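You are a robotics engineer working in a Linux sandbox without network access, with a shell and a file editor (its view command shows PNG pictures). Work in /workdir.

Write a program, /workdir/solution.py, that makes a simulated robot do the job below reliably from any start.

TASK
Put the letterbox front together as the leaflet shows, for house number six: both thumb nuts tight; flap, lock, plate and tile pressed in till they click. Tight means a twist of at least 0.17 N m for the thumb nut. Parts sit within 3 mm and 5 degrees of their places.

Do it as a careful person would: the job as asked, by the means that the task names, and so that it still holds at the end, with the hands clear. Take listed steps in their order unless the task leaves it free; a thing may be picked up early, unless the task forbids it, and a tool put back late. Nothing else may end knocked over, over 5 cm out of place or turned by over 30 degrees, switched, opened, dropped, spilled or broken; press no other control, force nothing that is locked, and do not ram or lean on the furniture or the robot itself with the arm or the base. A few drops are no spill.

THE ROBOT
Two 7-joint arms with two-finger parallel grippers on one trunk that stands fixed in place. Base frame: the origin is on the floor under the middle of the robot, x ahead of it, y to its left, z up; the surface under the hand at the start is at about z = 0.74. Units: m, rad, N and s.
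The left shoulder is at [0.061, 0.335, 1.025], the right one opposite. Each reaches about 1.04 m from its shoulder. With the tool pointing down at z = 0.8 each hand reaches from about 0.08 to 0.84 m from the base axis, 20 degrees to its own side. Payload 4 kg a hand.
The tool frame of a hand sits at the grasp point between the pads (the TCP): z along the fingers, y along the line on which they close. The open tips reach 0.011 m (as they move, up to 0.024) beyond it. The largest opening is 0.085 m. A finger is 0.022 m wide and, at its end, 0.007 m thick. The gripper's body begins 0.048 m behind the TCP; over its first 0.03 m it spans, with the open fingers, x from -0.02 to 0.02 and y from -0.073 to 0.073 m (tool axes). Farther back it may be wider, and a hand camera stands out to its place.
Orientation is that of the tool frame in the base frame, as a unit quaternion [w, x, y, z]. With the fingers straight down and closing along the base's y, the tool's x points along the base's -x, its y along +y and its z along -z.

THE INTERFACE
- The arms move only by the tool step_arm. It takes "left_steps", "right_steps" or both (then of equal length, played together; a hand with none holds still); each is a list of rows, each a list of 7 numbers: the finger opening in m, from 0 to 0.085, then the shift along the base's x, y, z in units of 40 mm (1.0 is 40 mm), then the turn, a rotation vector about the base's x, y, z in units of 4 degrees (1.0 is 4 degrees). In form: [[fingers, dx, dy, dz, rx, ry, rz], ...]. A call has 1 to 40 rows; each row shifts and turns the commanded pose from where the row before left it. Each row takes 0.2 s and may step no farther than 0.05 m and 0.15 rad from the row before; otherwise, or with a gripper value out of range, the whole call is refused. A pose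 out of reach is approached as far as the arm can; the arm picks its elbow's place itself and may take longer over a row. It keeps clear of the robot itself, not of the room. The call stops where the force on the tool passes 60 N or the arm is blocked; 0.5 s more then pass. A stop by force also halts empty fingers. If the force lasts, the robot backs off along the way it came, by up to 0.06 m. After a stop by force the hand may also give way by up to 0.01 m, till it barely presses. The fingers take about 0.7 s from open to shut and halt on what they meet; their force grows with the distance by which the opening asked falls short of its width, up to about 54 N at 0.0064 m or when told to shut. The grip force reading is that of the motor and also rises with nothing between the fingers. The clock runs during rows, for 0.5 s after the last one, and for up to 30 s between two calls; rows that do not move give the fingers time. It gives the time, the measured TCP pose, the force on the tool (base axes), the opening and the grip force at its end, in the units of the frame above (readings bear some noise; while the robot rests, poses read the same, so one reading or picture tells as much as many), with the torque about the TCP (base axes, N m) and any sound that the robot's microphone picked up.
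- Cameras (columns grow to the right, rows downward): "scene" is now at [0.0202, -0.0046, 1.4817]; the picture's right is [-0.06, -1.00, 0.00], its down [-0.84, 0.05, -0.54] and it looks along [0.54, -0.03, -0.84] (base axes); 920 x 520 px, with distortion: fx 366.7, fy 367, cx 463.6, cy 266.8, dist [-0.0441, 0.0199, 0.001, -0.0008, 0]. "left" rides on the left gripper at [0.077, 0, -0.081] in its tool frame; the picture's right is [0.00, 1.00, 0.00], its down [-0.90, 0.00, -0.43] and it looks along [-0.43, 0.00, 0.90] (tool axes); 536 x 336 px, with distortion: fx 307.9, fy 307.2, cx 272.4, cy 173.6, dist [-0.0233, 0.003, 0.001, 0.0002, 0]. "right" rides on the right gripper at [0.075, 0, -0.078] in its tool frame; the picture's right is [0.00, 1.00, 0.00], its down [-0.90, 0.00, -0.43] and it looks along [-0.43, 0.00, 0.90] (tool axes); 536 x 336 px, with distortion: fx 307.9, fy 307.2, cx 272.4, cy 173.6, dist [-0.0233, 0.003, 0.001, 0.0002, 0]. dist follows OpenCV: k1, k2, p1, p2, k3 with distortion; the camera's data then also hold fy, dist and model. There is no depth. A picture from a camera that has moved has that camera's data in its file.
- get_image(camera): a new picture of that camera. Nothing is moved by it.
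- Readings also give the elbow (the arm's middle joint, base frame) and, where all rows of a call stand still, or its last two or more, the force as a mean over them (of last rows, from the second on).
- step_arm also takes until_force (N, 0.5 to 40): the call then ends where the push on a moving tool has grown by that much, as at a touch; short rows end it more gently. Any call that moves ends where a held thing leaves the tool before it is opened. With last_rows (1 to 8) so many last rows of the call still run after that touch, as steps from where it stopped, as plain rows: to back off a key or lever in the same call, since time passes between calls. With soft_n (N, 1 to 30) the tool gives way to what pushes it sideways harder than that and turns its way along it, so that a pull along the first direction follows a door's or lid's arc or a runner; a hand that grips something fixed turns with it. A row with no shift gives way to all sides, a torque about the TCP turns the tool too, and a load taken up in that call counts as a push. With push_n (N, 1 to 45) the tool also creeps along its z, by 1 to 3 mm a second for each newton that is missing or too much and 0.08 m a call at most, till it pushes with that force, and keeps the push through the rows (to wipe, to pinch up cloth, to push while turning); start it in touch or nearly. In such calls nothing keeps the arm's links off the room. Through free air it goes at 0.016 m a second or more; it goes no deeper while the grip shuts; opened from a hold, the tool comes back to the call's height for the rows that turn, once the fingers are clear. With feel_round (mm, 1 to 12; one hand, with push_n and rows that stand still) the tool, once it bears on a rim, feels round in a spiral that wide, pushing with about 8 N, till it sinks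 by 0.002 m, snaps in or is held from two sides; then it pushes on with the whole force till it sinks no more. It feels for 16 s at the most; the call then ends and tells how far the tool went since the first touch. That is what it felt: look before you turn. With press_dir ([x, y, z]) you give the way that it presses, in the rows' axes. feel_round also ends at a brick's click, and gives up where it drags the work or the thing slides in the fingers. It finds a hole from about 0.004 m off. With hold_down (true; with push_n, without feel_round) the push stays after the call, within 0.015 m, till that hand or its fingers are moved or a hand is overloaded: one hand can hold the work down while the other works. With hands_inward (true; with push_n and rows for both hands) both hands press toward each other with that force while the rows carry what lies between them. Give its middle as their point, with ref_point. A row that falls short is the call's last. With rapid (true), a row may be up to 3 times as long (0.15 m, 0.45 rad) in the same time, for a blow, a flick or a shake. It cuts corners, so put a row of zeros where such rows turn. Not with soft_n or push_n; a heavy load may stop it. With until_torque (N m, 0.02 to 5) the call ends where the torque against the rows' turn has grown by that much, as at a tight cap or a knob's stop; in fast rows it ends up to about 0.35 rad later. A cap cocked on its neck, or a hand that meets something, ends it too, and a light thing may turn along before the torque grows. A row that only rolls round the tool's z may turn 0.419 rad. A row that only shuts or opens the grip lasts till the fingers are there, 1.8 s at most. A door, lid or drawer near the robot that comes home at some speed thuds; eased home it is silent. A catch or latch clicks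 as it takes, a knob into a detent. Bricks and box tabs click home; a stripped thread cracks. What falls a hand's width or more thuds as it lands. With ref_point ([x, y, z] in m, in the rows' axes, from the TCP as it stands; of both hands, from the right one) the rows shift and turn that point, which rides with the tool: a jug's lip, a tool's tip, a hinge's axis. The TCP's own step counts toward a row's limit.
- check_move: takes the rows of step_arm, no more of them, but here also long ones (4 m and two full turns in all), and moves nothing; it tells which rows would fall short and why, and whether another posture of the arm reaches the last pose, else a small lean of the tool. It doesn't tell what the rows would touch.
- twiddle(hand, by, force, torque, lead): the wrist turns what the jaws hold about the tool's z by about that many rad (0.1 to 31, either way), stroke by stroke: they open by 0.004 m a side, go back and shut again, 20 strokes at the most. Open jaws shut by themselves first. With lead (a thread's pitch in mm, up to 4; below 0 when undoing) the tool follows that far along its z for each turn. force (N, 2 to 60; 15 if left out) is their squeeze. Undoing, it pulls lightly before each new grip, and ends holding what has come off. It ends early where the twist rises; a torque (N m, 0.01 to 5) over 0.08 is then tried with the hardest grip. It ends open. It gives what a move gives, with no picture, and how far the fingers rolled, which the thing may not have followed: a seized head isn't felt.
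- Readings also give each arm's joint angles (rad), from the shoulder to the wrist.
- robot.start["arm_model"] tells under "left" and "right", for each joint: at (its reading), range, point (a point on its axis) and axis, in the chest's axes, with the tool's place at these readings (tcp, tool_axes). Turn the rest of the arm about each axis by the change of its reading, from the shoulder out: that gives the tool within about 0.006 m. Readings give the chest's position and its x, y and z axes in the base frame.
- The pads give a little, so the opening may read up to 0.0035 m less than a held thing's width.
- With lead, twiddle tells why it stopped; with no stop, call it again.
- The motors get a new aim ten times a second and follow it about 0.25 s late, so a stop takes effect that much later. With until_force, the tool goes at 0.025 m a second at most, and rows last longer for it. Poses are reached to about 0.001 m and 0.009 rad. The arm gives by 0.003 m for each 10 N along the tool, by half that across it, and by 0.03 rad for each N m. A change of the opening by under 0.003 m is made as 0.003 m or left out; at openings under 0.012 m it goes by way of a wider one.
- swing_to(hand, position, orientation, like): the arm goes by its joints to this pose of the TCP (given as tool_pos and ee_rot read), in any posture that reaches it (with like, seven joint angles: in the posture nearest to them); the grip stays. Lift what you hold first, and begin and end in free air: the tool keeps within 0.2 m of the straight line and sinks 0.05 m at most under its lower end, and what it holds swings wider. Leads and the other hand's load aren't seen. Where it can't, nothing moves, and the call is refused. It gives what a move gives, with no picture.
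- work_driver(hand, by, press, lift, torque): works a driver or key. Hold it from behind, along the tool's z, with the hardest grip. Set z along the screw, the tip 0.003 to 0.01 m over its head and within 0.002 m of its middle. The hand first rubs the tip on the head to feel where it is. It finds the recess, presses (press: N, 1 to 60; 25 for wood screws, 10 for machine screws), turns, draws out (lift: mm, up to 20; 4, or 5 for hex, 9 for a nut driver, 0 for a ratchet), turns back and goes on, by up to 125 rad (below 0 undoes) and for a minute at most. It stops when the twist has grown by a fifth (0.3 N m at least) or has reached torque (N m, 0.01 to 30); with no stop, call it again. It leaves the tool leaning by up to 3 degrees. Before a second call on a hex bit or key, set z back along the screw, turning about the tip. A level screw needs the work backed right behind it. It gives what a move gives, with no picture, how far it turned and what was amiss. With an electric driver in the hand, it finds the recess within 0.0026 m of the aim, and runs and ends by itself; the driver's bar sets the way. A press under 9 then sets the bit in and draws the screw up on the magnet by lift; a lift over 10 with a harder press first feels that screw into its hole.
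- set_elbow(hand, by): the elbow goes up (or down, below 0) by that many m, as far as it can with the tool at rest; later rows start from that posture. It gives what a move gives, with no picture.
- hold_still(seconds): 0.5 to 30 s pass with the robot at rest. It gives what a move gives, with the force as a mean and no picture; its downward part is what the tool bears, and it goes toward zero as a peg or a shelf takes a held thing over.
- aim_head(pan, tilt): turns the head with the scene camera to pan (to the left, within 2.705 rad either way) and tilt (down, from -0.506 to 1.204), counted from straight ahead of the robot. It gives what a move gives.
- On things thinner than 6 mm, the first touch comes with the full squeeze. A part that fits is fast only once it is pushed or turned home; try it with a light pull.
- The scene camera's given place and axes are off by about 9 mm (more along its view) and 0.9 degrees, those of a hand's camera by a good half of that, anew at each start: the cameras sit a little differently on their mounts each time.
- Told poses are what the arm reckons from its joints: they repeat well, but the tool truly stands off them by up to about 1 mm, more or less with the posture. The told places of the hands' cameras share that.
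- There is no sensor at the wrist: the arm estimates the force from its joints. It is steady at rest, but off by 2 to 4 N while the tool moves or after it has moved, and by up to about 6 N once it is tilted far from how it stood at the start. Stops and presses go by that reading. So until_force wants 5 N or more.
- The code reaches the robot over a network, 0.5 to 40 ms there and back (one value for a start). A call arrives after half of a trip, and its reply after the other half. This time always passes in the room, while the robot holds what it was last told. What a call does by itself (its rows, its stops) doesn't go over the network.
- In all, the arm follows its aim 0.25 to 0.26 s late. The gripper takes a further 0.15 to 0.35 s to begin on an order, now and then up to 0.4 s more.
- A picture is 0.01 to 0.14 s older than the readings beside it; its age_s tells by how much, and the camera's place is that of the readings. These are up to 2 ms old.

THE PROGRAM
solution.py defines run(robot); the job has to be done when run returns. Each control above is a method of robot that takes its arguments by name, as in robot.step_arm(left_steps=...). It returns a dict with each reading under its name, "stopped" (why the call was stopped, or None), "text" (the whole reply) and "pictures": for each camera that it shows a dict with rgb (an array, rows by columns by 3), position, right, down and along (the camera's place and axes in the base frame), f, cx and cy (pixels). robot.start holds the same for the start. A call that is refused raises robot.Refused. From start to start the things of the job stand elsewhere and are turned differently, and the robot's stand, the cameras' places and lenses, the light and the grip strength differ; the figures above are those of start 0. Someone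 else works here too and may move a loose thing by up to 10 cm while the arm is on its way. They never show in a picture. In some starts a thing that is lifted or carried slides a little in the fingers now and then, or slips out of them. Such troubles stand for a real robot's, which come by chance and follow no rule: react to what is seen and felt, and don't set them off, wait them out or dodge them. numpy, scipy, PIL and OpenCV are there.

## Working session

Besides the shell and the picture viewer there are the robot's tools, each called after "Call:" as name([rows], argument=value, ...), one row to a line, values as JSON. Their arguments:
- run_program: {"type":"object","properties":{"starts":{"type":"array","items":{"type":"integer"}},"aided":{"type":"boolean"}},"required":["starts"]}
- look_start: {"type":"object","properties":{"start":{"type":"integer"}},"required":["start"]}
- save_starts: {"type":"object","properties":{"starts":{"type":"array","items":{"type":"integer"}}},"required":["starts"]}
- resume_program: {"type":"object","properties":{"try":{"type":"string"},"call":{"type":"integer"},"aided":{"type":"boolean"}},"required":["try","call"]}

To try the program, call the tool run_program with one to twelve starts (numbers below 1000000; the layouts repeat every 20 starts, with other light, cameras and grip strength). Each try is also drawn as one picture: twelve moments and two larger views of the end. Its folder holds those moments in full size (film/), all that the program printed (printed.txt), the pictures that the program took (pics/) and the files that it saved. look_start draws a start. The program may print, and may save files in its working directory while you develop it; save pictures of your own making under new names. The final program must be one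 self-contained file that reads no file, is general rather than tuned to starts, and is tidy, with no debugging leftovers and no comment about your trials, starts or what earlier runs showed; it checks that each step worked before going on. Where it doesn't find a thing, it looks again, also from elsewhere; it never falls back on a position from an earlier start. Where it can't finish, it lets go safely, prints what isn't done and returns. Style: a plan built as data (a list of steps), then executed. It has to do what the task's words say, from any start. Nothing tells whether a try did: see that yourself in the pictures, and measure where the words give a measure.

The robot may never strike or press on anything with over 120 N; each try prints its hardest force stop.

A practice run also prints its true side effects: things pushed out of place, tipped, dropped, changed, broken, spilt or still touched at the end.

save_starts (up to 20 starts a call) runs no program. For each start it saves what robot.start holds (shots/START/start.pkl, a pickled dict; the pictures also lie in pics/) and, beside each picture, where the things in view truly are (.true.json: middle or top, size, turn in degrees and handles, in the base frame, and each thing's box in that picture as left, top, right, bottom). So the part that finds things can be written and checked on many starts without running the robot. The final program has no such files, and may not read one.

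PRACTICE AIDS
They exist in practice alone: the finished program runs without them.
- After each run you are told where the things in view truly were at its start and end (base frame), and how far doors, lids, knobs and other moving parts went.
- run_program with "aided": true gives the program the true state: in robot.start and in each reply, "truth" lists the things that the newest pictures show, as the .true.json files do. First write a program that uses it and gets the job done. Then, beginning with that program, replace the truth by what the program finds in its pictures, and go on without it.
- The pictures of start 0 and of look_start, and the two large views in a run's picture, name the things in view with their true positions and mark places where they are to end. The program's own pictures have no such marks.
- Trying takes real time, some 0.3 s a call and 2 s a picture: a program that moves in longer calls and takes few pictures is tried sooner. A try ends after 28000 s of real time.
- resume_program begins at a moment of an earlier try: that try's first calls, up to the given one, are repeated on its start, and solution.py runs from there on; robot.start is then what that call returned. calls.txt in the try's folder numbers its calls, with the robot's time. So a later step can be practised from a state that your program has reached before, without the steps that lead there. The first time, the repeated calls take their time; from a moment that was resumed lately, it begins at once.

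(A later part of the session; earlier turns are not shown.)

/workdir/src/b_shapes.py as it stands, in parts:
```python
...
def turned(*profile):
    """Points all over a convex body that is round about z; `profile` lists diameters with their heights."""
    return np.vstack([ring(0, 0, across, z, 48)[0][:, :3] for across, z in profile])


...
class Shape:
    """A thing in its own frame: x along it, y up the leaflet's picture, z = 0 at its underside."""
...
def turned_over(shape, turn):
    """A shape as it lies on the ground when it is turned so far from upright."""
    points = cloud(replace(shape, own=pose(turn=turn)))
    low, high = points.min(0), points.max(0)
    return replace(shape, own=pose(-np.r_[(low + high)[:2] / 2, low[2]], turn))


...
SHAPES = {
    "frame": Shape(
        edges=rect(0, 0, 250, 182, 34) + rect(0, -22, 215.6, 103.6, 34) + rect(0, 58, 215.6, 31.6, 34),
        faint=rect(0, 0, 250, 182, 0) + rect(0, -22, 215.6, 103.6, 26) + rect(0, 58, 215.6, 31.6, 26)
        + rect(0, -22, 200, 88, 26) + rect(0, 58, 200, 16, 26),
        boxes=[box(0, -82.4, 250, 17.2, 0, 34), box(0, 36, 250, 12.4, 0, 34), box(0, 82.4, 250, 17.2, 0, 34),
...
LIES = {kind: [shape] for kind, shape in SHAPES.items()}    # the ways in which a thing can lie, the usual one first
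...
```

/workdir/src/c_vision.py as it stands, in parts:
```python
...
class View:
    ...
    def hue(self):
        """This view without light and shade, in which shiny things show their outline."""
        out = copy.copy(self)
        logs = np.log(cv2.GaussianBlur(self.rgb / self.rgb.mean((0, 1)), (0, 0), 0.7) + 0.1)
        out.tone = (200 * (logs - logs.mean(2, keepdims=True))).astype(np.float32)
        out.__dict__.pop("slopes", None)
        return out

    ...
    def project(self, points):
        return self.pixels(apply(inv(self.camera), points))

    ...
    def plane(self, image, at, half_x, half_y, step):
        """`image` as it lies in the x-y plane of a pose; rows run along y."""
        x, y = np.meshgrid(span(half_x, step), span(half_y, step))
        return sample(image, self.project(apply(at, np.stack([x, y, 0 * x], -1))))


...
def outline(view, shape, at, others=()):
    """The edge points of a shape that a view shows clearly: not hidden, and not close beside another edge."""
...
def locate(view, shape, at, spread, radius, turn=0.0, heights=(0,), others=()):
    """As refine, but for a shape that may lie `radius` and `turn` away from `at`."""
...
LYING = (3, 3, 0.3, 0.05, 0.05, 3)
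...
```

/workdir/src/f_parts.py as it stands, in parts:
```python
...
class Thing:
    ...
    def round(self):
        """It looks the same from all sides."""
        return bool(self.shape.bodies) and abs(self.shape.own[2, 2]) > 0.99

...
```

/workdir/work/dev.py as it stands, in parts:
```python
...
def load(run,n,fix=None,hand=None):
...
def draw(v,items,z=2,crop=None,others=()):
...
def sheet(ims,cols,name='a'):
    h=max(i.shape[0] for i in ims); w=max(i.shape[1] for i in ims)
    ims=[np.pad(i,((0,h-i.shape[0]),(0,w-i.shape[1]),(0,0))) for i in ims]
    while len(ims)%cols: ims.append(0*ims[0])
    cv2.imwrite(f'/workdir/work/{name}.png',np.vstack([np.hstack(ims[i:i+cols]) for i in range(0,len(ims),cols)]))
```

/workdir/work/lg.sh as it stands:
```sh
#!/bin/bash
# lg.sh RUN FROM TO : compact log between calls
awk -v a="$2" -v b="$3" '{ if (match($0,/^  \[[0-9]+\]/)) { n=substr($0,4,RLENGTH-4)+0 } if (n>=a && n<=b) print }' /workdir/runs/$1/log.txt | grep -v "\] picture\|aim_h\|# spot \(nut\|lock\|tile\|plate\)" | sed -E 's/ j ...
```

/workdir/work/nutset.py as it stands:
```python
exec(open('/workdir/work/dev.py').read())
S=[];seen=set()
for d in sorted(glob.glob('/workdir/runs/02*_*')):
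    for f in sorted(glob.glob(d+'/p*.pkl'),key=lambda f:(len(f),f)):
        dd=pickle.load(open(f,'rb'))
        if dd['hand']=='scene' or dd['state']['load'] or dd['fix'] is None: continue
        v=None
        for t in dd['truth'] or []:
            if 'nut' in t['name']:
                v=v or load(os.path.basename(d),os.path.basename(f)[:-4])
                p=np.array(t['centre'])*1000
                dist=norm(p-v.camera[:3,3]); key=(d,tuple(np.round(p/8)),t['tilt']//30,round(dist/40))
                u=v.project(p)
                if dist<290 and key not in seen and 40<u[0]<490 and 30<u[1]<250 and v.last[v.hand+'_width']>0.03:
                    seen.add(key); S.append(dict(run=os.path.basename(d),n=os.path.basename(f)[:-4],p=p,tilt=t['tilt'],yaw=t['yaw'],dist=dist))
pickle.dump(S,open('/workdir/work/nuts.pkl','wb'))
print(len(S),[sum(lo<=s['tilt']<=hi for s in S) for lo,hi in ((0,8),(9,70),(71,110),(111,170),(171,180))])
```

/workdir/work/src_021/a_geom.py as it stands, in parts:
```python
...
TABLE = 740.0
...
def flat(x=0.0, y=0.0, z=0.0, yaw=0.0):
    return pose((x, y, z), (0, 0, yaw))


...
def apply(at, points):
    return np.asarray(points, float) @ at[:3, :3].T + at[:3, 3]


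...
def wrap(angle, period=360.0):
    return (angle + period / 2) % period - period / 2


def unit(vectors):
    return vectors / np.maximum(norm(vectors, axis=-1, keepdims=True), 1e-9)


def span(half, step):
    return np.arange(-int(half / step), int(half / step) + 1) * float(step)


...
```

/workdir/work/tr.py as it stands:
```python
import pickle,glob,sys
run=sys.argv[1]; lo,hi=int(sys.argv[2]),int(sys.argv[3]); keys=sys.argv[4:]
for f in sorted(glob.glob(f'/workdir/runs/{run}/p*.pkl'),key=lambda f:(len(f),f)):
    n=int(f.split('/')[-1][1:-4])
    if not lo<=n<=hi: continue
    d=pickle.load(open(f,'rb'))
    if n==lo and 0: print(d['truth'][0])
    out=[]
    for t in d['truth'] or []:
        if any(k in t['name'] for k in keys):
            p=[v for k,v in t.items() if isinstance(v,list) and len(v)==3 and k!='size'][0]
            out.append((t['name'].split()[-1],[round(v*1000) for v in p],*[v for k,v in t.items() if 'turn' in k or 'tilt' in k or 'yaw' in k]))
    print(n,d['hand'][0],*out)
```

```bash
cd /workdir && python3 work/tr.py 022_start49 385 455 hatch nut | cut -c1-150; bash work/lg.sh 022_start49 386 432 170 | grep -v "^# \(spot\|chose\|direct\|sight\|held\|gripped\)"
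```

```text
386 l ('hatch', [410, 61, 779], 56.0, 0) ('nut', [347, -96, 750], -27.0, 0) ('nut', [372, -16, 811], -91.0, 0)
390 l ('hatch', [410, 62, 779], 56.0, 0) ('nut', [347, -96, 750], -27.0, 0) ('nut', [372, -16, 800], -91.0, 0)
398 l ('hatch', [410, 62, 779], 56.0, 0) ('nut', [347, -96, 750], -27.0, 0) ('nut', [372, -16, 794], -104.0, 0)
402 s ('hatch', [410, 62, 779], 56.0, 0) ('nut', [347, -96, 750], -27.0, 0) ('nut', [372, -16, 794], -104.0, 0)
405 r ('hatch', [410, 62, 779], 56.0, 0) ('nut', [347, -96, 750], -27.0, 0) ('nut', [372, -16, 794], -104.0, 0)
408 r ('hatch', [410, 62, 779], 56.0, 0) ('nut', [347, -96, 750], -27.0, 0) ('nut', [372, -16, 794], -104.0, 0)
415 r ('hatch', [410, 62, 779], 56.0, 0) ('nut', [348, -97, 750], -27.0, 0) ('nut', [372, -16, 794], -104.0, 0)
418 r ('hatch', [410, 62, 779], 56.0, 0) ('nut', [467, 128, 835], 5.0, 0) ('nut', [372, -16, 794], -104.0, 0)
431 s ('hatch', [411, 64, 783], 56.0, 2) ('nut', [349, -95, 750], -18.0, 0) ('nut', [373, -14, 795], -104.0, 2)
434 l ('hatch', [411, 64, 783], 56.0, 2) ('nut', [349, -95, 750], -18.0, 0) ('nut', [373, -14, 795], -104.0, 2)
437 l ('hatch', [411, 64, 783], 56.0, 2) ('nut', [349, -95, 750], -18.0, 0) ('nut', [373, -14, 795], -104.0, 2)
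440 l ('hatch', [411, 64, 783], 56.0, 2) ('nut', [349, -95, 750], -18.0, 0) ('nut', [373, -14, 795], -104.0, 2)
443 l ('hatch', [411, 64, 783], 56.0, 2) ('nut', [349, -95, 750], -18.0, 0) ('nut', [373, -14, 795], -104.0, 2)
450 l ('hatch', [411, 64, 783], 56.0, 2) ('nut', [350, -95, 750], -18.0, 0) ('nut', [373, -14, 795], -104.0, 2)
453 l ('hatch', [411, 64, 783], 56.0, 2) ('nut', [467, 127, 835], 9.0, 0) ('nut', [373, -14, 795], -104.0, 2)
# base panel [418.7 56.0 775.1 0.0 0.0 57.1] 0.70
[387] 818.1 l  [372.0 -16.9 824.9 0.2 -0.4 147.1] F [1.4, -2.5, 1.6] w 24.8 
[388] 819.0 l  [371.7 -16.1 824.2 0.2 -0.0 146.8] F [1.1, -2.2, 0.5] w 24.8 
[389] 820.7 l UF [371.5 -16.3 815.6 0.3 -0.1 146.8] F [2.5, -1.9, 1.2] w 24.8 ["stopped in row 6 (left hand): touch
# landed 6.91 [-0.2 0.4 6.9 -0.1 0.0 -60.1]
# base panel [419.1 57.1 775.1 0.0 -0.0 56.8] 0.62
[391] 885.2 twidd l {'by': 20.0, 'force': 20, 'torque': 0.28, 'lead': 1.0} [371.7 -16.1 812.8 0.1 0.4 -83.8] F [3.2, -0.6, 2.1] w 37.7 ['fingers rolled: 16.581', 'strokes
# twiddled ['fingers rolled: 16.581'] 29.80
[392] 957.8 twidd l {'by': 20.0, 'force': 20, 'torque': 0.28, 'lead': 1.0} [370.7 -16.7 809.8 0.5 -0.1 -73.7] F [1.8, -1.8, -0.1] w 37.7 ['fingers rolled: 15.533', 'strok
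# twiddled ['fingers rolled: 15.533'] 26.80
[393] 998.1 twidd l {'by': 20.0, 'force': 20, 'torque': 0.28, 'lead': 1.0} [371.0 -16.6 809.1 -0.3 -0.6 1.3] F [1.6, -0.2, 0.1] w 37.1 ['fingers rolled: 5.62', 'strokes: 
# twiddled ['fingers rolled: 5.62', 'stopped: the twist at the wrist rose to the torque asked for'] 26.10
[394] 998.8 l  [371.0 -16.6 809.1 -0.3 -0.6 1.3] F [1.8, -0.5, 0.1] w 37.1 
[395] 1000.1 l  [370.5 -16.4 854.0 -0.3 -0.6 1.3] F [1.8, -0.8, 0.9] w 37.1 
[397] 1003.1 l  [341.2 -31.2 893.0 0.1 0.3 26.8] F [2.2, -1.9, 0.1] w 85.3 
# base panel [419.7 56.3 775.1 -0.0 -0.0 56.8] 0.89
# confirm left nut [-1.0 0.0 -0.0 -0.0 0.0 0.0] 0.65 1.01 0.01 None
# STEP right nut
[399] 1011.0 l  [300.3 480.7 1079.2 0.2 -0.3 -90.0] F [0.4, -1.9, 1.2] w 85.3 
[400] 1012.7 swing l  [300.4 480.2 1080.4 -0.2 0.2 -90.0] F [1.9, 0.1, -1.9] w 85.3 
[404] 1018.8 r  [378.2 -117.2 865.1 0.1 -0.1 150.0] F [0.3, 0.7, 0.7] w 84.7 
[407] 1024.0 r  [346.5 -95.5 794.7 -0.2 0.1 -120.0] F [1.7, 0.6, 0.3] w 38.8 
[409] 1025.0 r  [347.2 -96.9 787.5 -0.4 0.1 -120.0] F [2.3, 1.7, 2.5] w 38.8 
[410] 1027.4 r UF [347.0 -95.7 766.0 0.5 -0.1 -120.1] F [-0.3, 1.7, 2.2] w 38.8 
[411] 1028.3 r  [347.3 -95.7 766.2 0.5 -0.1 -120.1] F [-0.1, 1.8, 2.3] w 38.8 
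[412] 1029.2 r  [347.6 -95.8 765.3 -0.4 0.1 -120.1] F [0.5, 2.8, 1.6] w 38.8 
[413] 1030.1 r  [347.5 -95.8 765.3 -0.2 0.1 -120.1] F [0.5, 2.8, 1.6] w 38.8 
[414] 1031.5 r  [347.6 -96.6 765.3 -0.0 -0.3 -120.1] F [0.6, 2.7, 1.1] w 24.8 
[416] 1032.6 r  [346.9 -96.3 795.6 0.1 -0.2 -120.0] F [0.8, 2.9, -0.2] w 24.8 
[417] 1037.4 r  [467.1 127.7 850.6 -0.2 -0.2 -93.4] F [2.9, 1.9, -0.3] w 24.5 
# base panel [419.1 54.9 775.0 -0.0 -0.0 56.0] 0.79
[419] 1040.5 r  [467.1 126.1 826.8 0.2 -0.1 -93.9] F [0.7, 1.2, 1.9] w 36.4 
# HOOK drop right nut 6 7 [467.3 126.8 801.4 0.0 -0.3 26.2]
# FAILED right nut the right hand did not get there: the held thing left the tool (hook) 
[420] 1041.8 r  [467.2 126.1 826.9 0.2 -0.1 -93.9] F [0.9, 1.4, 1.9] w 24.5 
[421] 1042.9 r  [467.3 126.2 857.2 0.2 -0.1 -93.9] F [3.6, 1.0, -1.9] w 24.5 
[422] 1047.5 r  [347.0 -97.7 794.6 -0.4 -0.3 -120.1] F [3.6, 1.4, 1.4] w 24.5 
[423] 1049.7 r UF [346.9 -96.7 777.6 -0.0 0.0 -120.1] F [3.3, 0.5, 2.8] w 24.5 ["stopped in row 8 (right hand): touch
[424] 1050.6 r  [347.8 -96.7 777.4 -0.0 0.0 -120.1] F [3.3, -0.1, 3.1] w 32.6 
[425] 1051.9 r  [347.4 -97.1 822.7 -0.0 0.0 -120.1] F [-0.8, 1.8, -0.5] w 32.6 
[426] 1053.0 r  [347.3 -96.6 822.6 0.2 -0.3 -120.1] F [-1.0, 1.2, -0.3] w 42.8 
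[427] 1054.1 r  [347.3 -96.9 882.4 0.3 -0.3 -120.1] F [1.0, 2.4, -0.5] w 42.8 
[428] 1059.5 r  [300.1 -480.8 1080.0 -0.2 -0.2 90.0] F [1.3, 2.4, -1.2] w 42.8 
[429] 1061.8 swing r  [299.4 -479.8 1079.8 -0.3 -0.2 90.0] F [2.3, 1.2, -0.2] w 42.8 
```

```bash
cd /workdir && grep -h "^# confirm panel" runs/02[012]_*/log.txt | awk '{print $(NF-2),$(NF-1)}' | sort -n | tr '\n' ';'; echo; python3 work/tr.py 022_start43 493 700 nut | cut -c1-130 | awk '{k=$0; sub(/^[0-9]+ [a-z] /,"",k); if (k!=p) print; p=k}' | sed "s/('nut', \[66[67], 1[45]., 794\], [0-9.]*, 0)//"; bash work/lg.sh 022_start43 490 700 150 | grep  "^# " | grep -v "^# \(spot\|held\|gripped\|frame\|base\)" | cut -c1-120
```

```text
0.70 1.08;0.75 0.11;0.76 0.57;0.78 0.36;0.79 0.29;0.80 0.38;0.83 0.58;0.85 0.52;0.88 0.38;0.90 0.38;0.97 0.50;1.04 0.40;1.06 0.24;1.15 0.38;1.19 0.10;1.31 0.16;1.32 0.46;1.38 0.42;1.40 0.44;1.41 0.32;1.42 0.15;1.51 0.24;1.51 0.27;1.67 0.29;1.70 0.55;1.76 0.31;1.80 0.25;2.20 0.35;4.29 0.80;6.65 0.16;8.20 2.29;8.23 1.32;
500 s  ('nut', [494, 121, 795], -39.0, 101)
522 s  ('nut', [494, 121, 795], -39.0, 100)
539 l  ('nut', [528, 144, 793], -102.0, 41)
562 s  ('nut', [624, 142, 790], -101.0, 0)
610 l  ('nut', [623, 141, 790], -101.0, 0)
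631 s  ('nut', [625, 147, 790], -84.0, 0)
655 s  ('nut', [623, 145, 790], -85.0, 0)
682 l  ('nut', [652, 281, 750], -113.0, 0)
693 l  ('nut', [651, 281, 750], -113.0, 0)
# HOOK drop right nut 3 7 [493.2 155.1 800.2 -0.1 0.3 27.7]
# FAILED right nut the right hand did not get there: the held thing left the tool (hook) 
# chose left 2.17 [(79, 606, 70)]
# chose left 1.27 [(78, 508, 55)]
# recognise nut 1 [492.4 124.0 780.3 -26.7 3.1 -164.2] True 0.78 [493.2 155.1 800.2 -0.1 0.3 27.7] 2
# chose left 1.34 [(68, 524, 57)]
# recognise nut 1 [493.0 125.9 781.8 22.4 -15.6 28.6] True 0.77 [492.4 124.0 780.3 -26.7 3.1 -164.2] 1
# direct 40.00 True 0
# chose right 16.52 [(-14, 689, 87), (-14, 685, 83), (-62, 419, 23), (-62, 428, 19)]
# sight nut [492.3 127.3 783.3 22.6 -15.7 27.8] 0.67 8
# FAILED right nut the fingers met something over the nut 
# chose left 2.17 [(79, 606, 70)]
# chose left 1.30 [(82, 516, 56)]
# recognise nut 1 [496.3 112.4 786.6 49.0 1.6 -170.0] True 0.76 [492.3 127.3 783.3 22.6 -15.7 27.8] 2
# chose left 1.34 [(93, 520, 57)]
# recognise nut 1 [496.9 111.9 786.8 48.6 3.9 -171.4] True 0.83 [496.3 112.4 786.6 49.0 1.6 -170.0] 1
# direct 40.00 True 1
# chose left 9.57 [(26, 502, 47), (21, 507, 47)]
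# drag nut [22.5 39.0 0.0] 24.37 [500.0 119.4 807.0]
# chose left 1.40 [(20, 558, 61)]
# recognise nut 1 [500.8 140.8 783.4 -0.7 0.1 76.2] True 0.50 [519.4 150.9 783.0 0.0 0.0 -171.4] 2
# chose left 1.40 [(37, 540, 59)]
# recognise nut 0 [519.9 130.2 780.3 31.7 -1.8 0.3] True 0.52 [500.8 140.8 783.4 -0.7 0.1 76.2] 1
# chose left 1.47 [(48, 578, 65)]
# recognise nut 1 [515.8 129.0 775.0 -0.0 -0.0 0.3] True 0.64 [519.9 130.2 780.3 31.7 -1.8 0.3] 1
# chose left 1.36 [(56, 534, 57)]
# recognise nut 0 [499.8 107.4 784.2 -44.4 -0.3 0.6] True 0.45 [515.8 129.0 775.0 -0.0 -0.0 0.3] 1
# direct 40.00 True 0
# chose left 37.41 [(24, 659, 95), (24, 656, 91), (-67, 379, 34), (-67, 389, 29)]
# sight nut [508.8 134.2 775.3 0.1 0.0 0.1] 0.40 8
# FAILED right nut the left hand did not get clear: stopped in row 3 (left hand): the held thing left the tool; the comm
# chose left 2.17 [(79, 606, 70)]
# chose left 1.33 [(81, 530, 58)]
# recognise nut 1 [484.0 98.0 740.0 0.0 0.0 -0.0] False 0.34 [508.5 129.4 804.1 -0.4 0.0 -0.1] 2
# chose left 1.64 [(75, 648, 74)]
# recognise nut 0 [633.8 151.5 781.1 4.5 -4.0 0.2] True 0.71 [644.6 146.8 766.0 0.0 0.0 -0.0] 2
# chose left 1.59 [(75, 636, 71)]
# recognise nut 0 [630.6 147.5 775.0 -0.0 -0.0 0.1] True 0.63 [633.8 151.5 781.1 4.5 -4.0 0.2] 1
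# chose left 1.64 [(72, 654, 74)]
# recognise nut 1 [640.5 152.5 793.1 17.5 40.6 -157.7] True 0.88 [630.6 147.5 775.0 -0.0 -0.0 0.1] 1
# direct 40.00 True 0
# chose right 302.14 [(-6, 490, -46), (-6, 497, -49), (132, 685, 23), (132, 690, 21)]
# sight nut [633.5 144.6 792.8 18.0 38.7 -156.8] 0.41 8
# FAILED right nut the fingers met something over the nut 
# chose left 2.17 [(79, 606, 70)]
# chose left 1.61 [(75, 638, 72)]
# recognise nut 1 [628.5 146.5 782.8 0.1 -0.2 -85.4] True 0.65 [633.5 144.6 792.8 18.0 38.7 -156.8] 2
# chose left 1.59 [(80, 630, 70)]
# recognise nut 1 [627.0 148.6 782.8 0.2 0.3 -120.3] True 0.64 [628.5 146.5 782.8 0.1 -0.2 -85.4] 1
# chose left 1.63 [(78, 652, 74)]
# recognise nut 1 [636.9 145.8 791.8 18.1 33.0 -160.8] True 0.76 [627.0 148.6 782.8 0.2 0.3 -120.3] 1
# direct 40.00 True 1
# chose left 14.79 [(18, 618, 63), (17, 600, 60)]
# drag nut [-12.5 21.7 0.0] 26.33 [636.5 145.2 812.0]
# chose left 1.62 [(16, 648, 73)]
# recognise nut 1 [626.8 142.1 783.0 0.2 0.9 -165.2] True 0.74 [624.4 167.5 783.0 0.0 0.0 -160.8] 2
# chose left 1.68 [(32, 653, 74)]
# recognise nut 1 [638.5 141.9 792.6 -15.8 33.3 159.9] True 0.80 [626.8 142.1 783.0 0.2 0.9 -165.2] 1
# direct 40.00 True 0
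# chose right 23.22 [(-71, 609, 16), (-71, 613, 14), (132, 685, 23), (132, 690, 21)]
# sight nut [632.2 142.1 793.5 -15.0 34.9 160.7] 0.41 8
# FAILED right nut the right hand did not get clear: stopped in row 3 (right hand): the held thing left the tool; the co
# chose left 2.17 [(79, 606, 70)]
# chose left 1.60 [(76, 637, 72)]
# recognise nut 2 [624.6 147.5 781.1 4.1 -1.9 0.1] True 0.73 [631.5 141.4 822.6 -15.0 34.8 160.6] 2
# chose left 1.57 [(75, 628, 70)]
# recognise nut 1 [635.3 155.0 790.8 -4.0 -40.9 34.1] True 0.83 [624.6 147.5 781.1 4.1 -1.9 0.1] 1
# direct 40.00 True 0
# chose left 7.64 [(51, 664, 82), (51, 659, 78), (51, 496, 26), (51, 493, 20)]
# sight nut [636.4 154.4 788.5 -4.9 -43.7 33.5] 0.67 8
# FAILED right nut the fingers did not close on the nut 
# chose left 2.17 [(79, 606, 70)]
# chose left 1.61 [(74, 639, 72)]
# recognise nut 1 [635.6 153.9 788.2 -4.8 -45.8 33.5] True 0.70 [636.4 154.4 788.5 -4.9 -43.7 33.5] 2
# chose left 1.60 [(78, 637, 72)]
# recognise nut 1 [635.3 153.7 787.5 -4.2 -48.8 33.1] True 0.77 [635.6 153.9 788.2 -4.8 -45.8 33.5] 1
# direct 40.00 True 1
# chose right 20.93 [(-7, 655, 50), (-7, 650, 47), (-48, 685, 23), (-48, 690, 21)]
# sight nut [632.1 151.3 786.2 -4.4 -50.6 33.2] 0.65 8
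# chose left 2.20 [(62, 637, 72)]
# recognise nut 0 [651.8 282.4 740.0 0.0 0.0 -0.0] False 0.99 [653.2 281.0 756.5 -0.1 -90.3 0.3] 2
# chose left 1.56 [(62, 624, 65)]
# recognise nut 0 [651.8 282.4 740.0 0.0 0.0 -0.0] False 0.99 [651.8 282.4 740.0 0.0 0.0 -0.0] 1
# direct 4.79 False 0
# chose left 4.79 [(-55, 598, 56), (-55, 595, 52), (-69, 489, 49), (-69, 478, 42)]
# sight nut [651.5 281.0 740.0 -0.0 -0.0 -0.0] 0.67 8
# FAILED right nut the left hand did not get there: stopped in row 7 (left hand): the held thing left the tool; the comm
```

```bash
cd /workdir && sed -i "s/'\/workdir\/runs\/02\*_\*'/'\/workdir\/runs\/02[0-9]_*'/" work/nutset.py && python3 work/nutset.py && cat > work/t30.py <<'E'
exec(open('/workdir/work/dev.py').read())
S=pickle.load(open('/workdir/work/nuts.pkl','rb'))
ims=[]
sel=[s for s in S if s['p'][2]>770 and not (s['tilt']<3 and s['p'][2]>793) and s['dist']>170]
print(len(sel))
for s in sel[:32]:
    v=load(s['run'],s['n']); im=draw(v,[],z=3)
    u=(v.project(s['p'])*3).astype(int); im=np.pad(im,((110,110),(110,110),(0,0)))[u[1]:u[1]+220,u[0]:u[0]+220].copy()
    cv2.putText(im,f"{s['run'][1:3]}-{s['run'][-2:]}/{s['n'][1:]} t{s['tilt']:.0f} z{s['p'][2]:.0f} d{s['dist']:.0f}",(2,14),0,.42,(0,0,255),1); ims.append(im)
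sheet(ims,8)
E
python3 work/t30.py
```

```text
414 [306, 5, 44, 7, 52]
30
```

View /workdir/work/a.png

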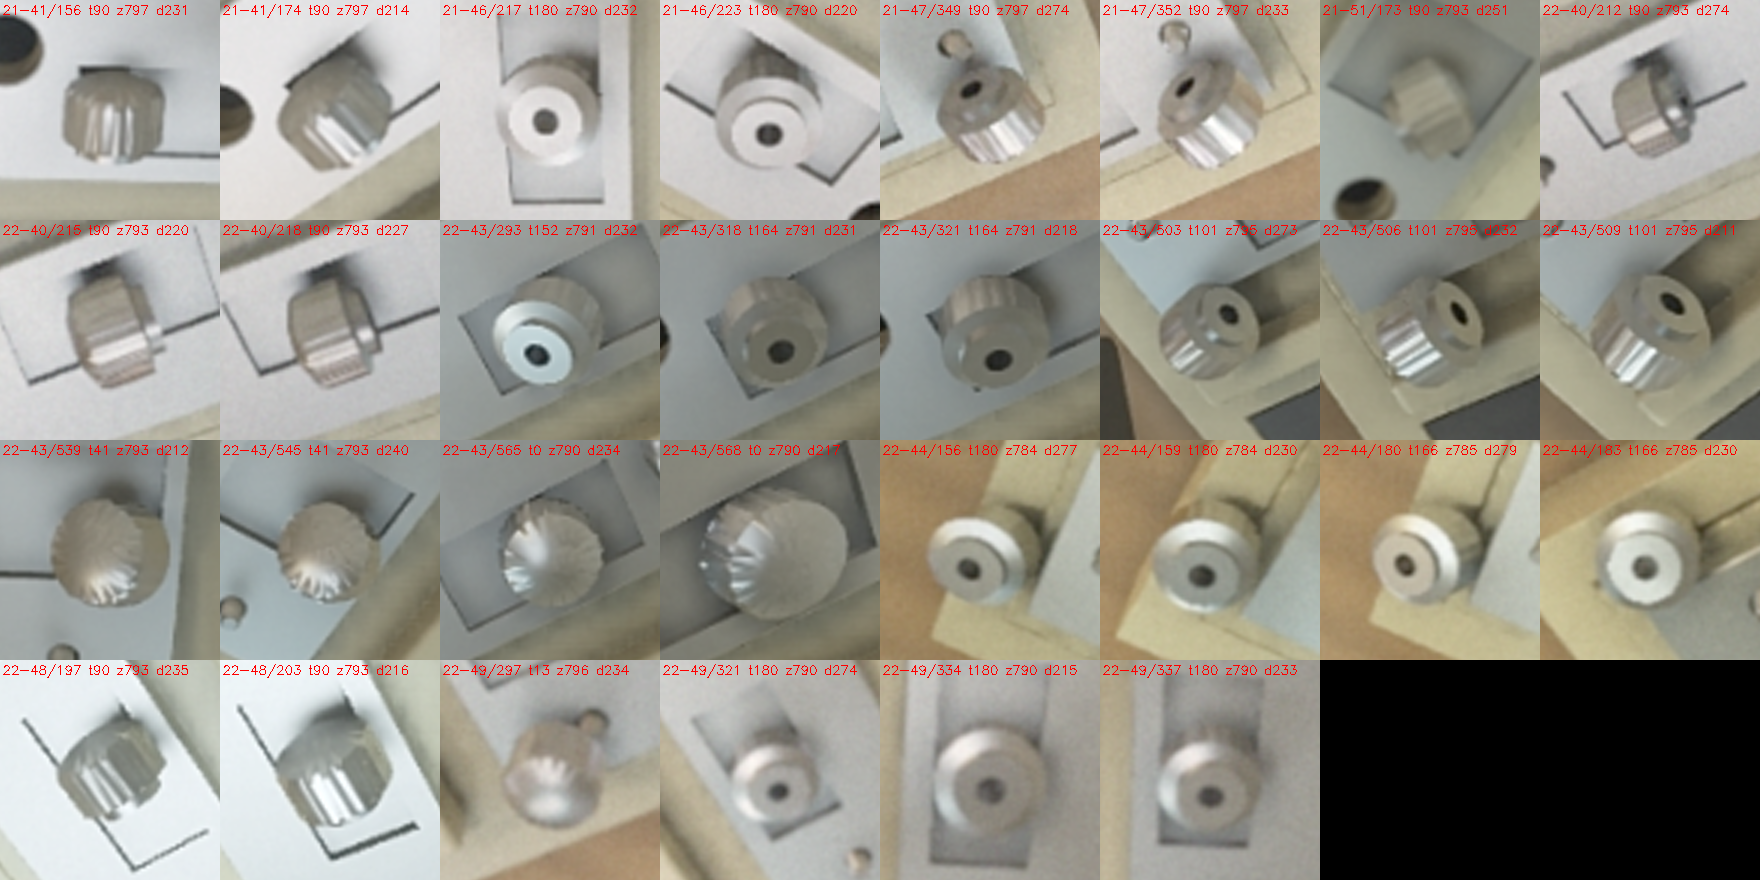

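```bash
cd /workdir && cat > work/t37.py <<'E'
exec(open('/workdir/work/dev.py').read())
S=pickle.load(open('/workdir/work/nuts.pkl','rb'))
from multiprocessing import Pool
sel=[s for s in S if s['p'][2]>770 and not (s['tilt']<3 and s['p'][2]>793) and s['dist']>170]
FULL=Shape(bodies=[turned((16,0),(16,4)),turned((24.3,4.5),(24.3,17.3),(21,18.6),(12,20))])
SETS={'lies':LIES['nut'],'full':[FULL,LIES['nut'][1],turned_over(FULL,(0,180,0))]}
def best(v,shapes,p,others,rad):
    out=[]
    for k,sh in enumerate(shapes):
        for level in (35,42):
            at,share=locate(v,sh,flat(p[0],p[1],TABLE+level),LYING,rad,180 if k==1 else 0,others=others)
            out.append((share,k,at[:3,3]+(0,0,11),len(outline(v,sh,at,others))))
    return max(out,key=lambda r:r[0]*min(1,r[3]/30))
def job(s):
    v=load(s['run'],s['n']); st=v.state
    others=[(SHAPES['frame'],st['frame'])]+[(SHAPES[k],st['frame']@at) for k,at in st['fitted'].values()]
    r=[]
    for name,shapes in SETS.items():
        a=best(v,shapes,s['p']+(12,-15,0),others,40)
        mid=(st['frame']@flat(0,-25))[:3,3]; q=s['p']+70*unit(mid-s['p']+(1,1,0))
        b=best(v,shapes,q,others,30)
        r.append((a[0],a[1],norm(a[2][:2]-s['p'][:2]),b[0]))
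    return r
with Pool(2) as p: R=p.map(job,sel)
for i,name in enumerate(SETS):
    print(name); print(' share',np.array([r[i][0] for r in R]).round(2)); print(' err',np.array([r[i][2] for r in R]).round(0)); print(' false',np.sort([r[i][3] for r in R]).round(2))
E
time python3 work/t37.py 2>&1 | cut -c1-220
```

```text
lies
 share [0.8  0.85 0.79 0.92 0.94 0.9  0.65 0.64 0.68 0.69 0.63 0.69 0.71 0.78 0.73 0.71 0.71 0.75 1.   0.96 1.   0.75 0.68 0.75 0.81 0.84 0.76 0.83 0.79 0.88]
 err [5. 8. 1. 2. 3. 6. 2. 2. 4. 1. 9. 2. 4. 1. 0. 8. 5. 5. 2. 3. 4. 1. 5. 6. 3. 1. 8. 2. 1. 1.]
 false [0.44 0.48 0.5  0.52 0.54 0.54 0.54 0.55 0.56 0.56 0.59 0.59 0.6  0.61 0.63 0.64 0.67 0.67 0.67 0.68 0.68 0.69 0.69 0.71 0.71 0.72 0.76 0.77 0.81 0.85]
full
 share [0.8  0.85 0.85 0.84 0.94 0.9  0.65 0.74 0.68 0.68 0.69 0.69 0.71 0.82 0.79 0.68 0.7  0.69 1.   1.   0.91 0.81 0.78 0.71 0.81 0.84 0.86 0.85 0.77 0.63]
 err [ 5.  8.  1.  1.  3.  6.  2. 11.  4.  2.  1.  2.  0.  3.  7. 19.  4.  3.  2.  3.  2.  1.  1.  7.  3.  1.  3.  5.  2. 10.]
 false [0.47 0.5  0.51 0.52 0.54 0.54 0.54 0.55 0.55 0.57 0.58 0.59 0.59 0.61 0.63 0.64 0.67 0.67 0.67 0.67 0.68 0.68 0.69 0.69 0.71 0.72 0.76 0.77 0.81 0.85]
real	0m48.026s
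user	1m31.508s
sys	0m1.096s
```

```bash
cd /workdir && cat > work/t38.py <<'E'
exec(open('/workdir/work/dev.py').read())
S=pickle.load(open('/workdir/work/nuts.pkl','rb'))
from multiprocessing import Pool
sel=[s for s in S if s['p'][2]>770 and not (s['tilt']<3 and s['p'][2]>793) and s['dist']>170]
def ball(v,p,rad,others,ri,ro,wl,k,pw,step=1.0):
    at=flat(p[0],p[1],TABLE+52)
    img=np.dstack([v.hue.tone,wl*np.log(v.tone.mean(2)+10)]).astype(np.float32)
    pl=v.plane(img,at,rad+19,rad+19,step)
    x,y=np.meshgrid(span(19,step),span(19,step)); r=np.hypot(x,y); a=np.degrees(np.arctan2(y,x))
    tot=[]
    for s in range(0,360,20):
        sec=np.abs(wrap(a-s))<15
        i,o=sec&(r>ri[0])&(r<ri[1]),sec&(r>ro[0])&(r<ro[1])
        d=norm(cv2.filter2D(pl,-1,np.float32(i/i.sum()-o/o.sum())),axis=2)[19:-19,19:-19]
        tot.append(d/(d+k))
    m=np.mean(np.array(tot)**pw,0)**(1/pw)
    X,Y=np.meshgrid(span(rad,step),span(rad,step)); P=apply(at,np.stack([X,Y,0*X],-1))
    for o in others: m[norm(P[...,:2]-o[:2],axis=2)<o[2]]=0
    _,b,_,(c,rr)=cv2.minMaxLoc(m); return b,P[rr,c]
PAR=[((8,12),(14,18),wl,k,pw) for wl in (30,60) for k in (8,) for pw in (1,0.3)]+[((10,12.5),(14,16.5),40,8,0.5),((9,12),(14.5,17),15,6,0.5)]
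def job(s):
    v=load(s['run'],s['n']); st=v.state
    others=[(*(st['frame']@at)[:2,3],22) for k,at in st['fitted'].values() if k=='nut']+[(*(st['frame']@st['fitted']['panel'][1]@flat(3,-8))[:2,3],6)]
    r=[]
    for par in PAR:
        a=ball(v,s['p']+(12,-15,0),40,others,*par)
        mid=(st['frame']@flat(0,-25))[:3,3]; q=s['p']+70*unit(mid-s['p']+(1,1,0))
        b=ball(v,q,35,others,*par)
        r.append((a[0],0,norm(a[1][:2]-s['p'][:2]),b[0]))
    return r
with Pool(2) as p: R=p.map(job,sel)
for i,name in enumerate(PAR):
    print(name); print(' true',np.percentile([r[i][0] for r in R],(0,10,25,50)),' false',np.percentile([r[i][3] for r in R],(50,75,90,100)),'margin',np.percentile([r[i][0]-r[i][3] for r in R],(0,10,25))); print(' err',np.array([r[i][2] for r in R]).round(0))
E
time python3 work/t38.py 2>&1 | cut -c1-220
```

```text
((8, 12), (14, 18), 30, 8, 1)
 true [0.6  0.63 0.65 0.69]  false [0.63 0.65 0.71 0.77] margin [-0.07  0.    0.01]
 err [ 3.  1.  8. 10.  5.  4.  1.  2.  1.  2.  8.  0.  4. 13. 18.  7.  2.  3.  1. 67.  1.  1.  2.  4.  1.  3.  4.  8.  2.  3.]
((8, 12), (14, 18), 30, 8, 0.3)
 true [0.58 0.62 0.64 0.68]  false [0.59 0.62 0.69 0.76] margin [-0.03  0.    0.03]
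 err [ 3.  1.  8. 10.  5.  4.  2.  2.  1.  2.  8.  0.  4. 13. 18.  7.  2.  3.  1. 67.  1.  1.  2.  4.  1.  6.  4.  8.  2.  3.]
((8, 12), (14, 18), 60, 8, 1)
 true [0.68 0.69 0.72 0.74]  false [0.68 0.72 0.75 0.82] margin [-0.06 -0.    0.01]
 err [ 3.  1.  6. 10.  4.  4.  2.  2.  4.  2.  8.  1.  5. 13. 18.  7.  2.  3.  0. 66.  1.  0.  2.  4.  1.  2.  3.  7.  3.  4.]
((8, 12), (14, 18), 60, 8, 0.3)
 true [0.67 0.68 0.71 0.74]  false [0.66 0.71 0.74 0.82] margin [-0.03 -0.    0.02]
 err [ 3.  1.  6. 10.  4.  4.  2.  2.  4.  2.  8.  1.  5. 13. 18.  7.  2.  3.  0.  1.  1.  0.  2.  4.  1.  2.  3.  7.  3.  4.]
((10, 12.5), (14, 16.5), 40, 8, 0.5)
 true [0.56 0.6  0.64 0.68]  false [0.56 0.59 0.68 0.77] margin [0.   0.01 0.02]
 err [3. 1. 9. 5. 5. 5. 2. 2. 2. 2. 1. 0. 5. 4. 1. 1. 2. 1. 0. 2. 1. 1. 2. 4. 0. 1. 3. 3. 2. 4.]
((9, 12), (14.5, 17), 15, 6, 0.5)
 true [0.58 0.63 0.65 0.7 ]  false [0.62 0.64 0.71 0.79] margin [-0.02  0.    0.03]
 err [ 3.  6.  7.  5.  5.  4.  2.  1.  1.  2.  1.  0.  4.  4.  2.  1.  2.  2.  1. 67.  1.  1.  2.  4.  1.  1.  4.  8.  2.  3.]
real	0m10.952s
user	0m19.893s
sys	0m0.498s
```

```bash
cd /workdir && wc -l src/*.py && cat src/a_geom.py src/b_shapes.py
```

```text
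   80 src/a_geom.py
  116 src/b_shapes.py
  256 src/c_vision.py
  148 src/d_finder.py
  185 src/e_arm.py
  234 src/f_parts.py
  353 src/g_bench.py
  519 src/h_job.py
 1891 total
import copy
import itertools
from contextlib import suppress
from dataclasses import dataclass, field, replace
from functools import cached_property

import cv2
import numpy as np
from numpy.linalg import inv, norm
from scipy.optimize import linprog
from scipy.spatial import cKDTree
from scipy.spatial.transform import Rotation

TABLE = 740.0
HANDS = ("left", "right")


# ---------------------------------------------------------------- poses

def pose(shift=(0, 0, 0), turn=(0, 0, 0)):
    """A 4 x 4 pose from a shift and a rotation vector."""
    out = np.eye(4)
    out[:3, :3] = cv2.Rodrigues(np.radians(np.asarray(turn, float)))[0]
    out[:3, 3] = shift
    return out


def flat(x=0.0, y=0.0, z=0.0, yaw=0.0):
    return pose((x, y, z), (0, 0, yaw))


def raised(at, height):
    return flat(z=height) @ at


def apply(at, points):
    return np.asarray(points, float) @ at[:3, :3].T + at[:3, 3]


def turn_of(at):
    return np.degrees(Rotation.from_matrix(at[:3, :3]).as_rotvec())


def yaw_of(at):
    """The heading of a pose, read from its y axis so that a lean about y leaves it alone."""
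    return np.degrees(np.arctan2(-at[0, 1], at[1, 1]))


def tilt_of(at):
    return np.degrees(np.arccos(np.clip(at[2, 2], -1, 1)))


def apart(one, two):
    """The distance and the angle between two poses."""
    return norm(one[:3, 3] - two[:3, 3]), norm(turn_of(one @ inv(two)))


def wrap(angle, period=360.0):
    return (angle + period / 2) % period - period / 2


def unit(vectors):
    return vectors / np.maximum(norm(vectors, axis=-1, keepdims=True), 1e-9)


def span(half, step):
    return np.arange(-int(half / step), int(half / step) + 1) * float(step)


DOWN = pose(turn=(0, 180, 0))


def lean_of(tool):
    """The rotation vector that takes a tool from pointing straight down to where it points."""
    return unit(np.cross((0, 0, -1), tool[:3, 2])) * tilt_of(tool @ DOWN)


def twist_of(tool):
    """The heading that a tool has once its lean is taken back."""
    return yaw_of(pose(turn=-lean_of(tool)) @ tool)


# ---------------------------------------------------------------- the shapes of the parts

def line(start, end, step=4.0):
    """Points along an edge, each with the edge's direction."""
    start, end = np.array(start, float), np.array(end, float)
    length = norm(end - start)
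    along = np.linspace(1.5, length - 1.5, max(2, int(length / step)))
    way = (end - start) / length
    return np.hstack([start + along[:, None] * way, np.tile(way, (len(along), 1))])


def rect(x, y, length, width, z, step=4.0):
    corners = [(x + i * length / 2, y + j * width / 2, z) for i, j in ((-1, -1), (1, -1), (1, 1), (-1, 1))]
    return [line(corners[i - 1], corners[i], step) for i in range(4)]


def ring(x, y, across, z, count=24):
    angle = np.arange(count) * 2 * np.pi / count
    cos, sin, nil = np.cos(angle), np.sin(angle), np.zeros(count)
    return [np.c_[x + across / 2 * cos, y + across / 2 * sin, z + nil, -sin, cos, nil]]


def box(x, y, length, width, low, high):
    return [(x - length / 2, y - width / 2, low), (x + length / 2, y + width / 2, high)]


def turned(*profile):
    """Points all over a convex body that is round about z; `profile` lists diameters with their heights."""
    return np.vstack([ring(0, 0, across, z, 48)[0][:, :3] for across, z in profile])


def block_edges(length, width, height, step):
    uprights = [line((i * length / 2, j * width / 2, 0), (i * length / 2, j * width / 2, height), step)
                for i in (-1, 1) for j in (-1, 1)]
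    return rect(0, 0, length, width, height, step) + rect(0, 0, length, width, 0, step) + uprights


@dataclass(eq=False)
class Shape:
    """A thing in its own frame: x along it, y up the leaflet's picture, z = 0 at its underside."""
    edges: list = field(default_factory=list)
    bodies: list = field(default_factory=list)  # convex bodies that show only their outline
    boxes: list = field(default_factory=list)
    posts: list = field(default_factory=list)   # upright cylinders: x, y, diameter, low, high
    faint: list = field(default_factory=list)   # edges that only disturb their neighbours
    own: np.ndarray = field(default_factory=flat)   # how that frame stands on the ground, if the thing is not upright


def cloud(shape, step=8.0):
    """Points all through a shape."""
    boxes = shape.boxes + [box(x, y, across, across, low, high) for x, y, across, low, high in shape.posts]
    grids = [np.stack(np.meshgrid(*(np.linspace(a, b, int((b - a) / step) + 2) for a, b in zip(low, high))), -1)
             for low, high in boxes]
    return apply(shape.own, np.vstack([grid.reshape(-1, 3) for grid in grids] + [body[::4] for body in shape.bodies]))


def turned_over(shape, turn):
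    """A shape as it lies on the ground when it is turned so far from upright."""
    points = cloud(replace(shape, own=pose(turn=turn)))
    low, high = points.min(0), points.max(0)
    return replace(shape, own=pose(-np.r_[(low + high)[:2] / 2, low[2]], turn))


STUDS = [(-86, -12, 5, 8, 26), (86, -12, 5, 8, 26)]
SHAPES = {
    "frame": Shape(
        edges=rect(0, 0, 250, 182, 34) + rect(0, -22, 215.6, 103.6, 34) + rect(0, 58, 215.6, 31.6, 34),
        faint=rect(0, 0, 250, 182, 0) + rect(0, -22, 215.6, 103.6, 26) + rect(0, 58, 215.6, 31.6, 26)
        + rect(0, -22, 200, 88, 26) + rect(0, 58, 200, 16, 26),
        boxes=[box(0, -82.4, 250, 17.2, 0, 34), box(0, 36, 250, 12.4, 0, 34), box(0, 82.4, 250, 17.2, 0, 34),
               box(-116.4, 0, 17.2, 182, 0, 34), box(116.4, 0, 17.2, 182, 0, 34)]),
    "flap": Shape(
        edges=rect(0, 0, 214, 30, 7, 3) + rect(0, 0, 68.5, 12, 21, 2),
        faint=rect(0, 0, 214, 30, 0) + rect(0, 0, 70, 12, 7),
        boxes=[box(0, 0, 214, 30, 0, 7), box(0, 0, 68.5, 12, 7, 21)]),
    "hatch": Shape(
        edges=rect(0, 0, 214.6, 102.4, 8.7, 3) + ring(3, -20, 17, 8.7),
        faint=rect(0, 0, 214, 102, 0) + rect(0, 42, 208, 12, 23),
        boxes=[box(0, 0, 214, 102, 0, 8.7), box(0, 42, 208, 12, 8, 23)],
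        posts=STUDS),
    "panel": Shape(
        edges=rect(0, 0, 201.4, 55.4, 8) + ring(3, -8, 18.7, 8) + ring(-86, 0, 7.2, 8, 12) + ring(86, 0, 7.2, 8, 12)
        + rect(-41, 8, 50.8, 24.8, 8, 3) + rect(46, 0, 34.8, 44.8, 8, 3),
        faint=rect(0, 0, 202, 56, 0),
        boxes=[box(0, 0, 201.4, 55.4, 0, 8)]),
    "rest": Shape(boxes=[box(-66, 0, 12, 72, 0, 12), box(0, 0, 120, 12, 0, 12), box(66, 0, 12, 72, 0, 12)]),
    "nut": Shape(bodies=[turned((24.3, 17.5), (21, 18.7), (12, 20))], posts=[(0, 0, 24, 0, 17)]),
    "lock": Shape(bodies=[turned((22.5, 16.5), (22.5, 27.3), (21.5, 28.5), (19, 29)),
                          turned((11, 0), (14.5, 0.8), (16, 2.5), (16, 16.5))]),
    "plate": Shape(edges=block_edges(50, 24, 15, 2), boxes=[box(0, 0, 50, 24, 0, 15)]),
    "tile": Shape(edges=block_edges(34, 44, 15, 2), boxes=[box(0, 0, 34, 44, 0, 15)]),
}
LIES = {kind: [shape] for kind, shape in SHAPES.items()}    # the ways in which a thing can lie, the usual one first
LIES["lock"] = [turned_over(SHAPES["lock"], (0, -77, 0)), SHAPES["lock"], turned_over(SHAPES["lock"], (0, 180, 0))]
LIES["nut"] += [turned_over(Shape(bodies=[turned((16, 0), (16, 4)),
                                          turned((24.3, 4.5), (24.3, 17.3), (21, 18.6), (12, 20))]), (0, 90, 0)),
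                turned_over(Shape(bodies=[turned((16, 0), (24.3, 4.5))], posts=[(0, 0, 24, 5, 20)]), (0, 180, 0))]
for block in ("plate", "tile"):
    LIES[block] += [turned_over(SHAPES[block], turn) for turn in ((90, 0, 0), (0, 90, 0), (0, 180, 0))]


def tip_reach(width):
    """How far the finger tips stand beyond the TCP at an opening."""
    return np.sqrt(57.15 ** 2 - (width / 2 - 4.9) ** 2) - 32.9


def finger_shape(width):
    tip, inner = tip_reach(width), width / 2
    boxes = []
    for side in (-1, 1):
        boxes += [box(0, side * (inner + 3.7), 24, 9, tip - 40, tip + 1),
                  box(0, side * (inner + 9), 20, 16, tip - 45, tip - 5),
                  box(0, side * (inner + 18), 40, 44, -70, tip - 34)]
    return Shape(edges=[], boxes=boxes)
```

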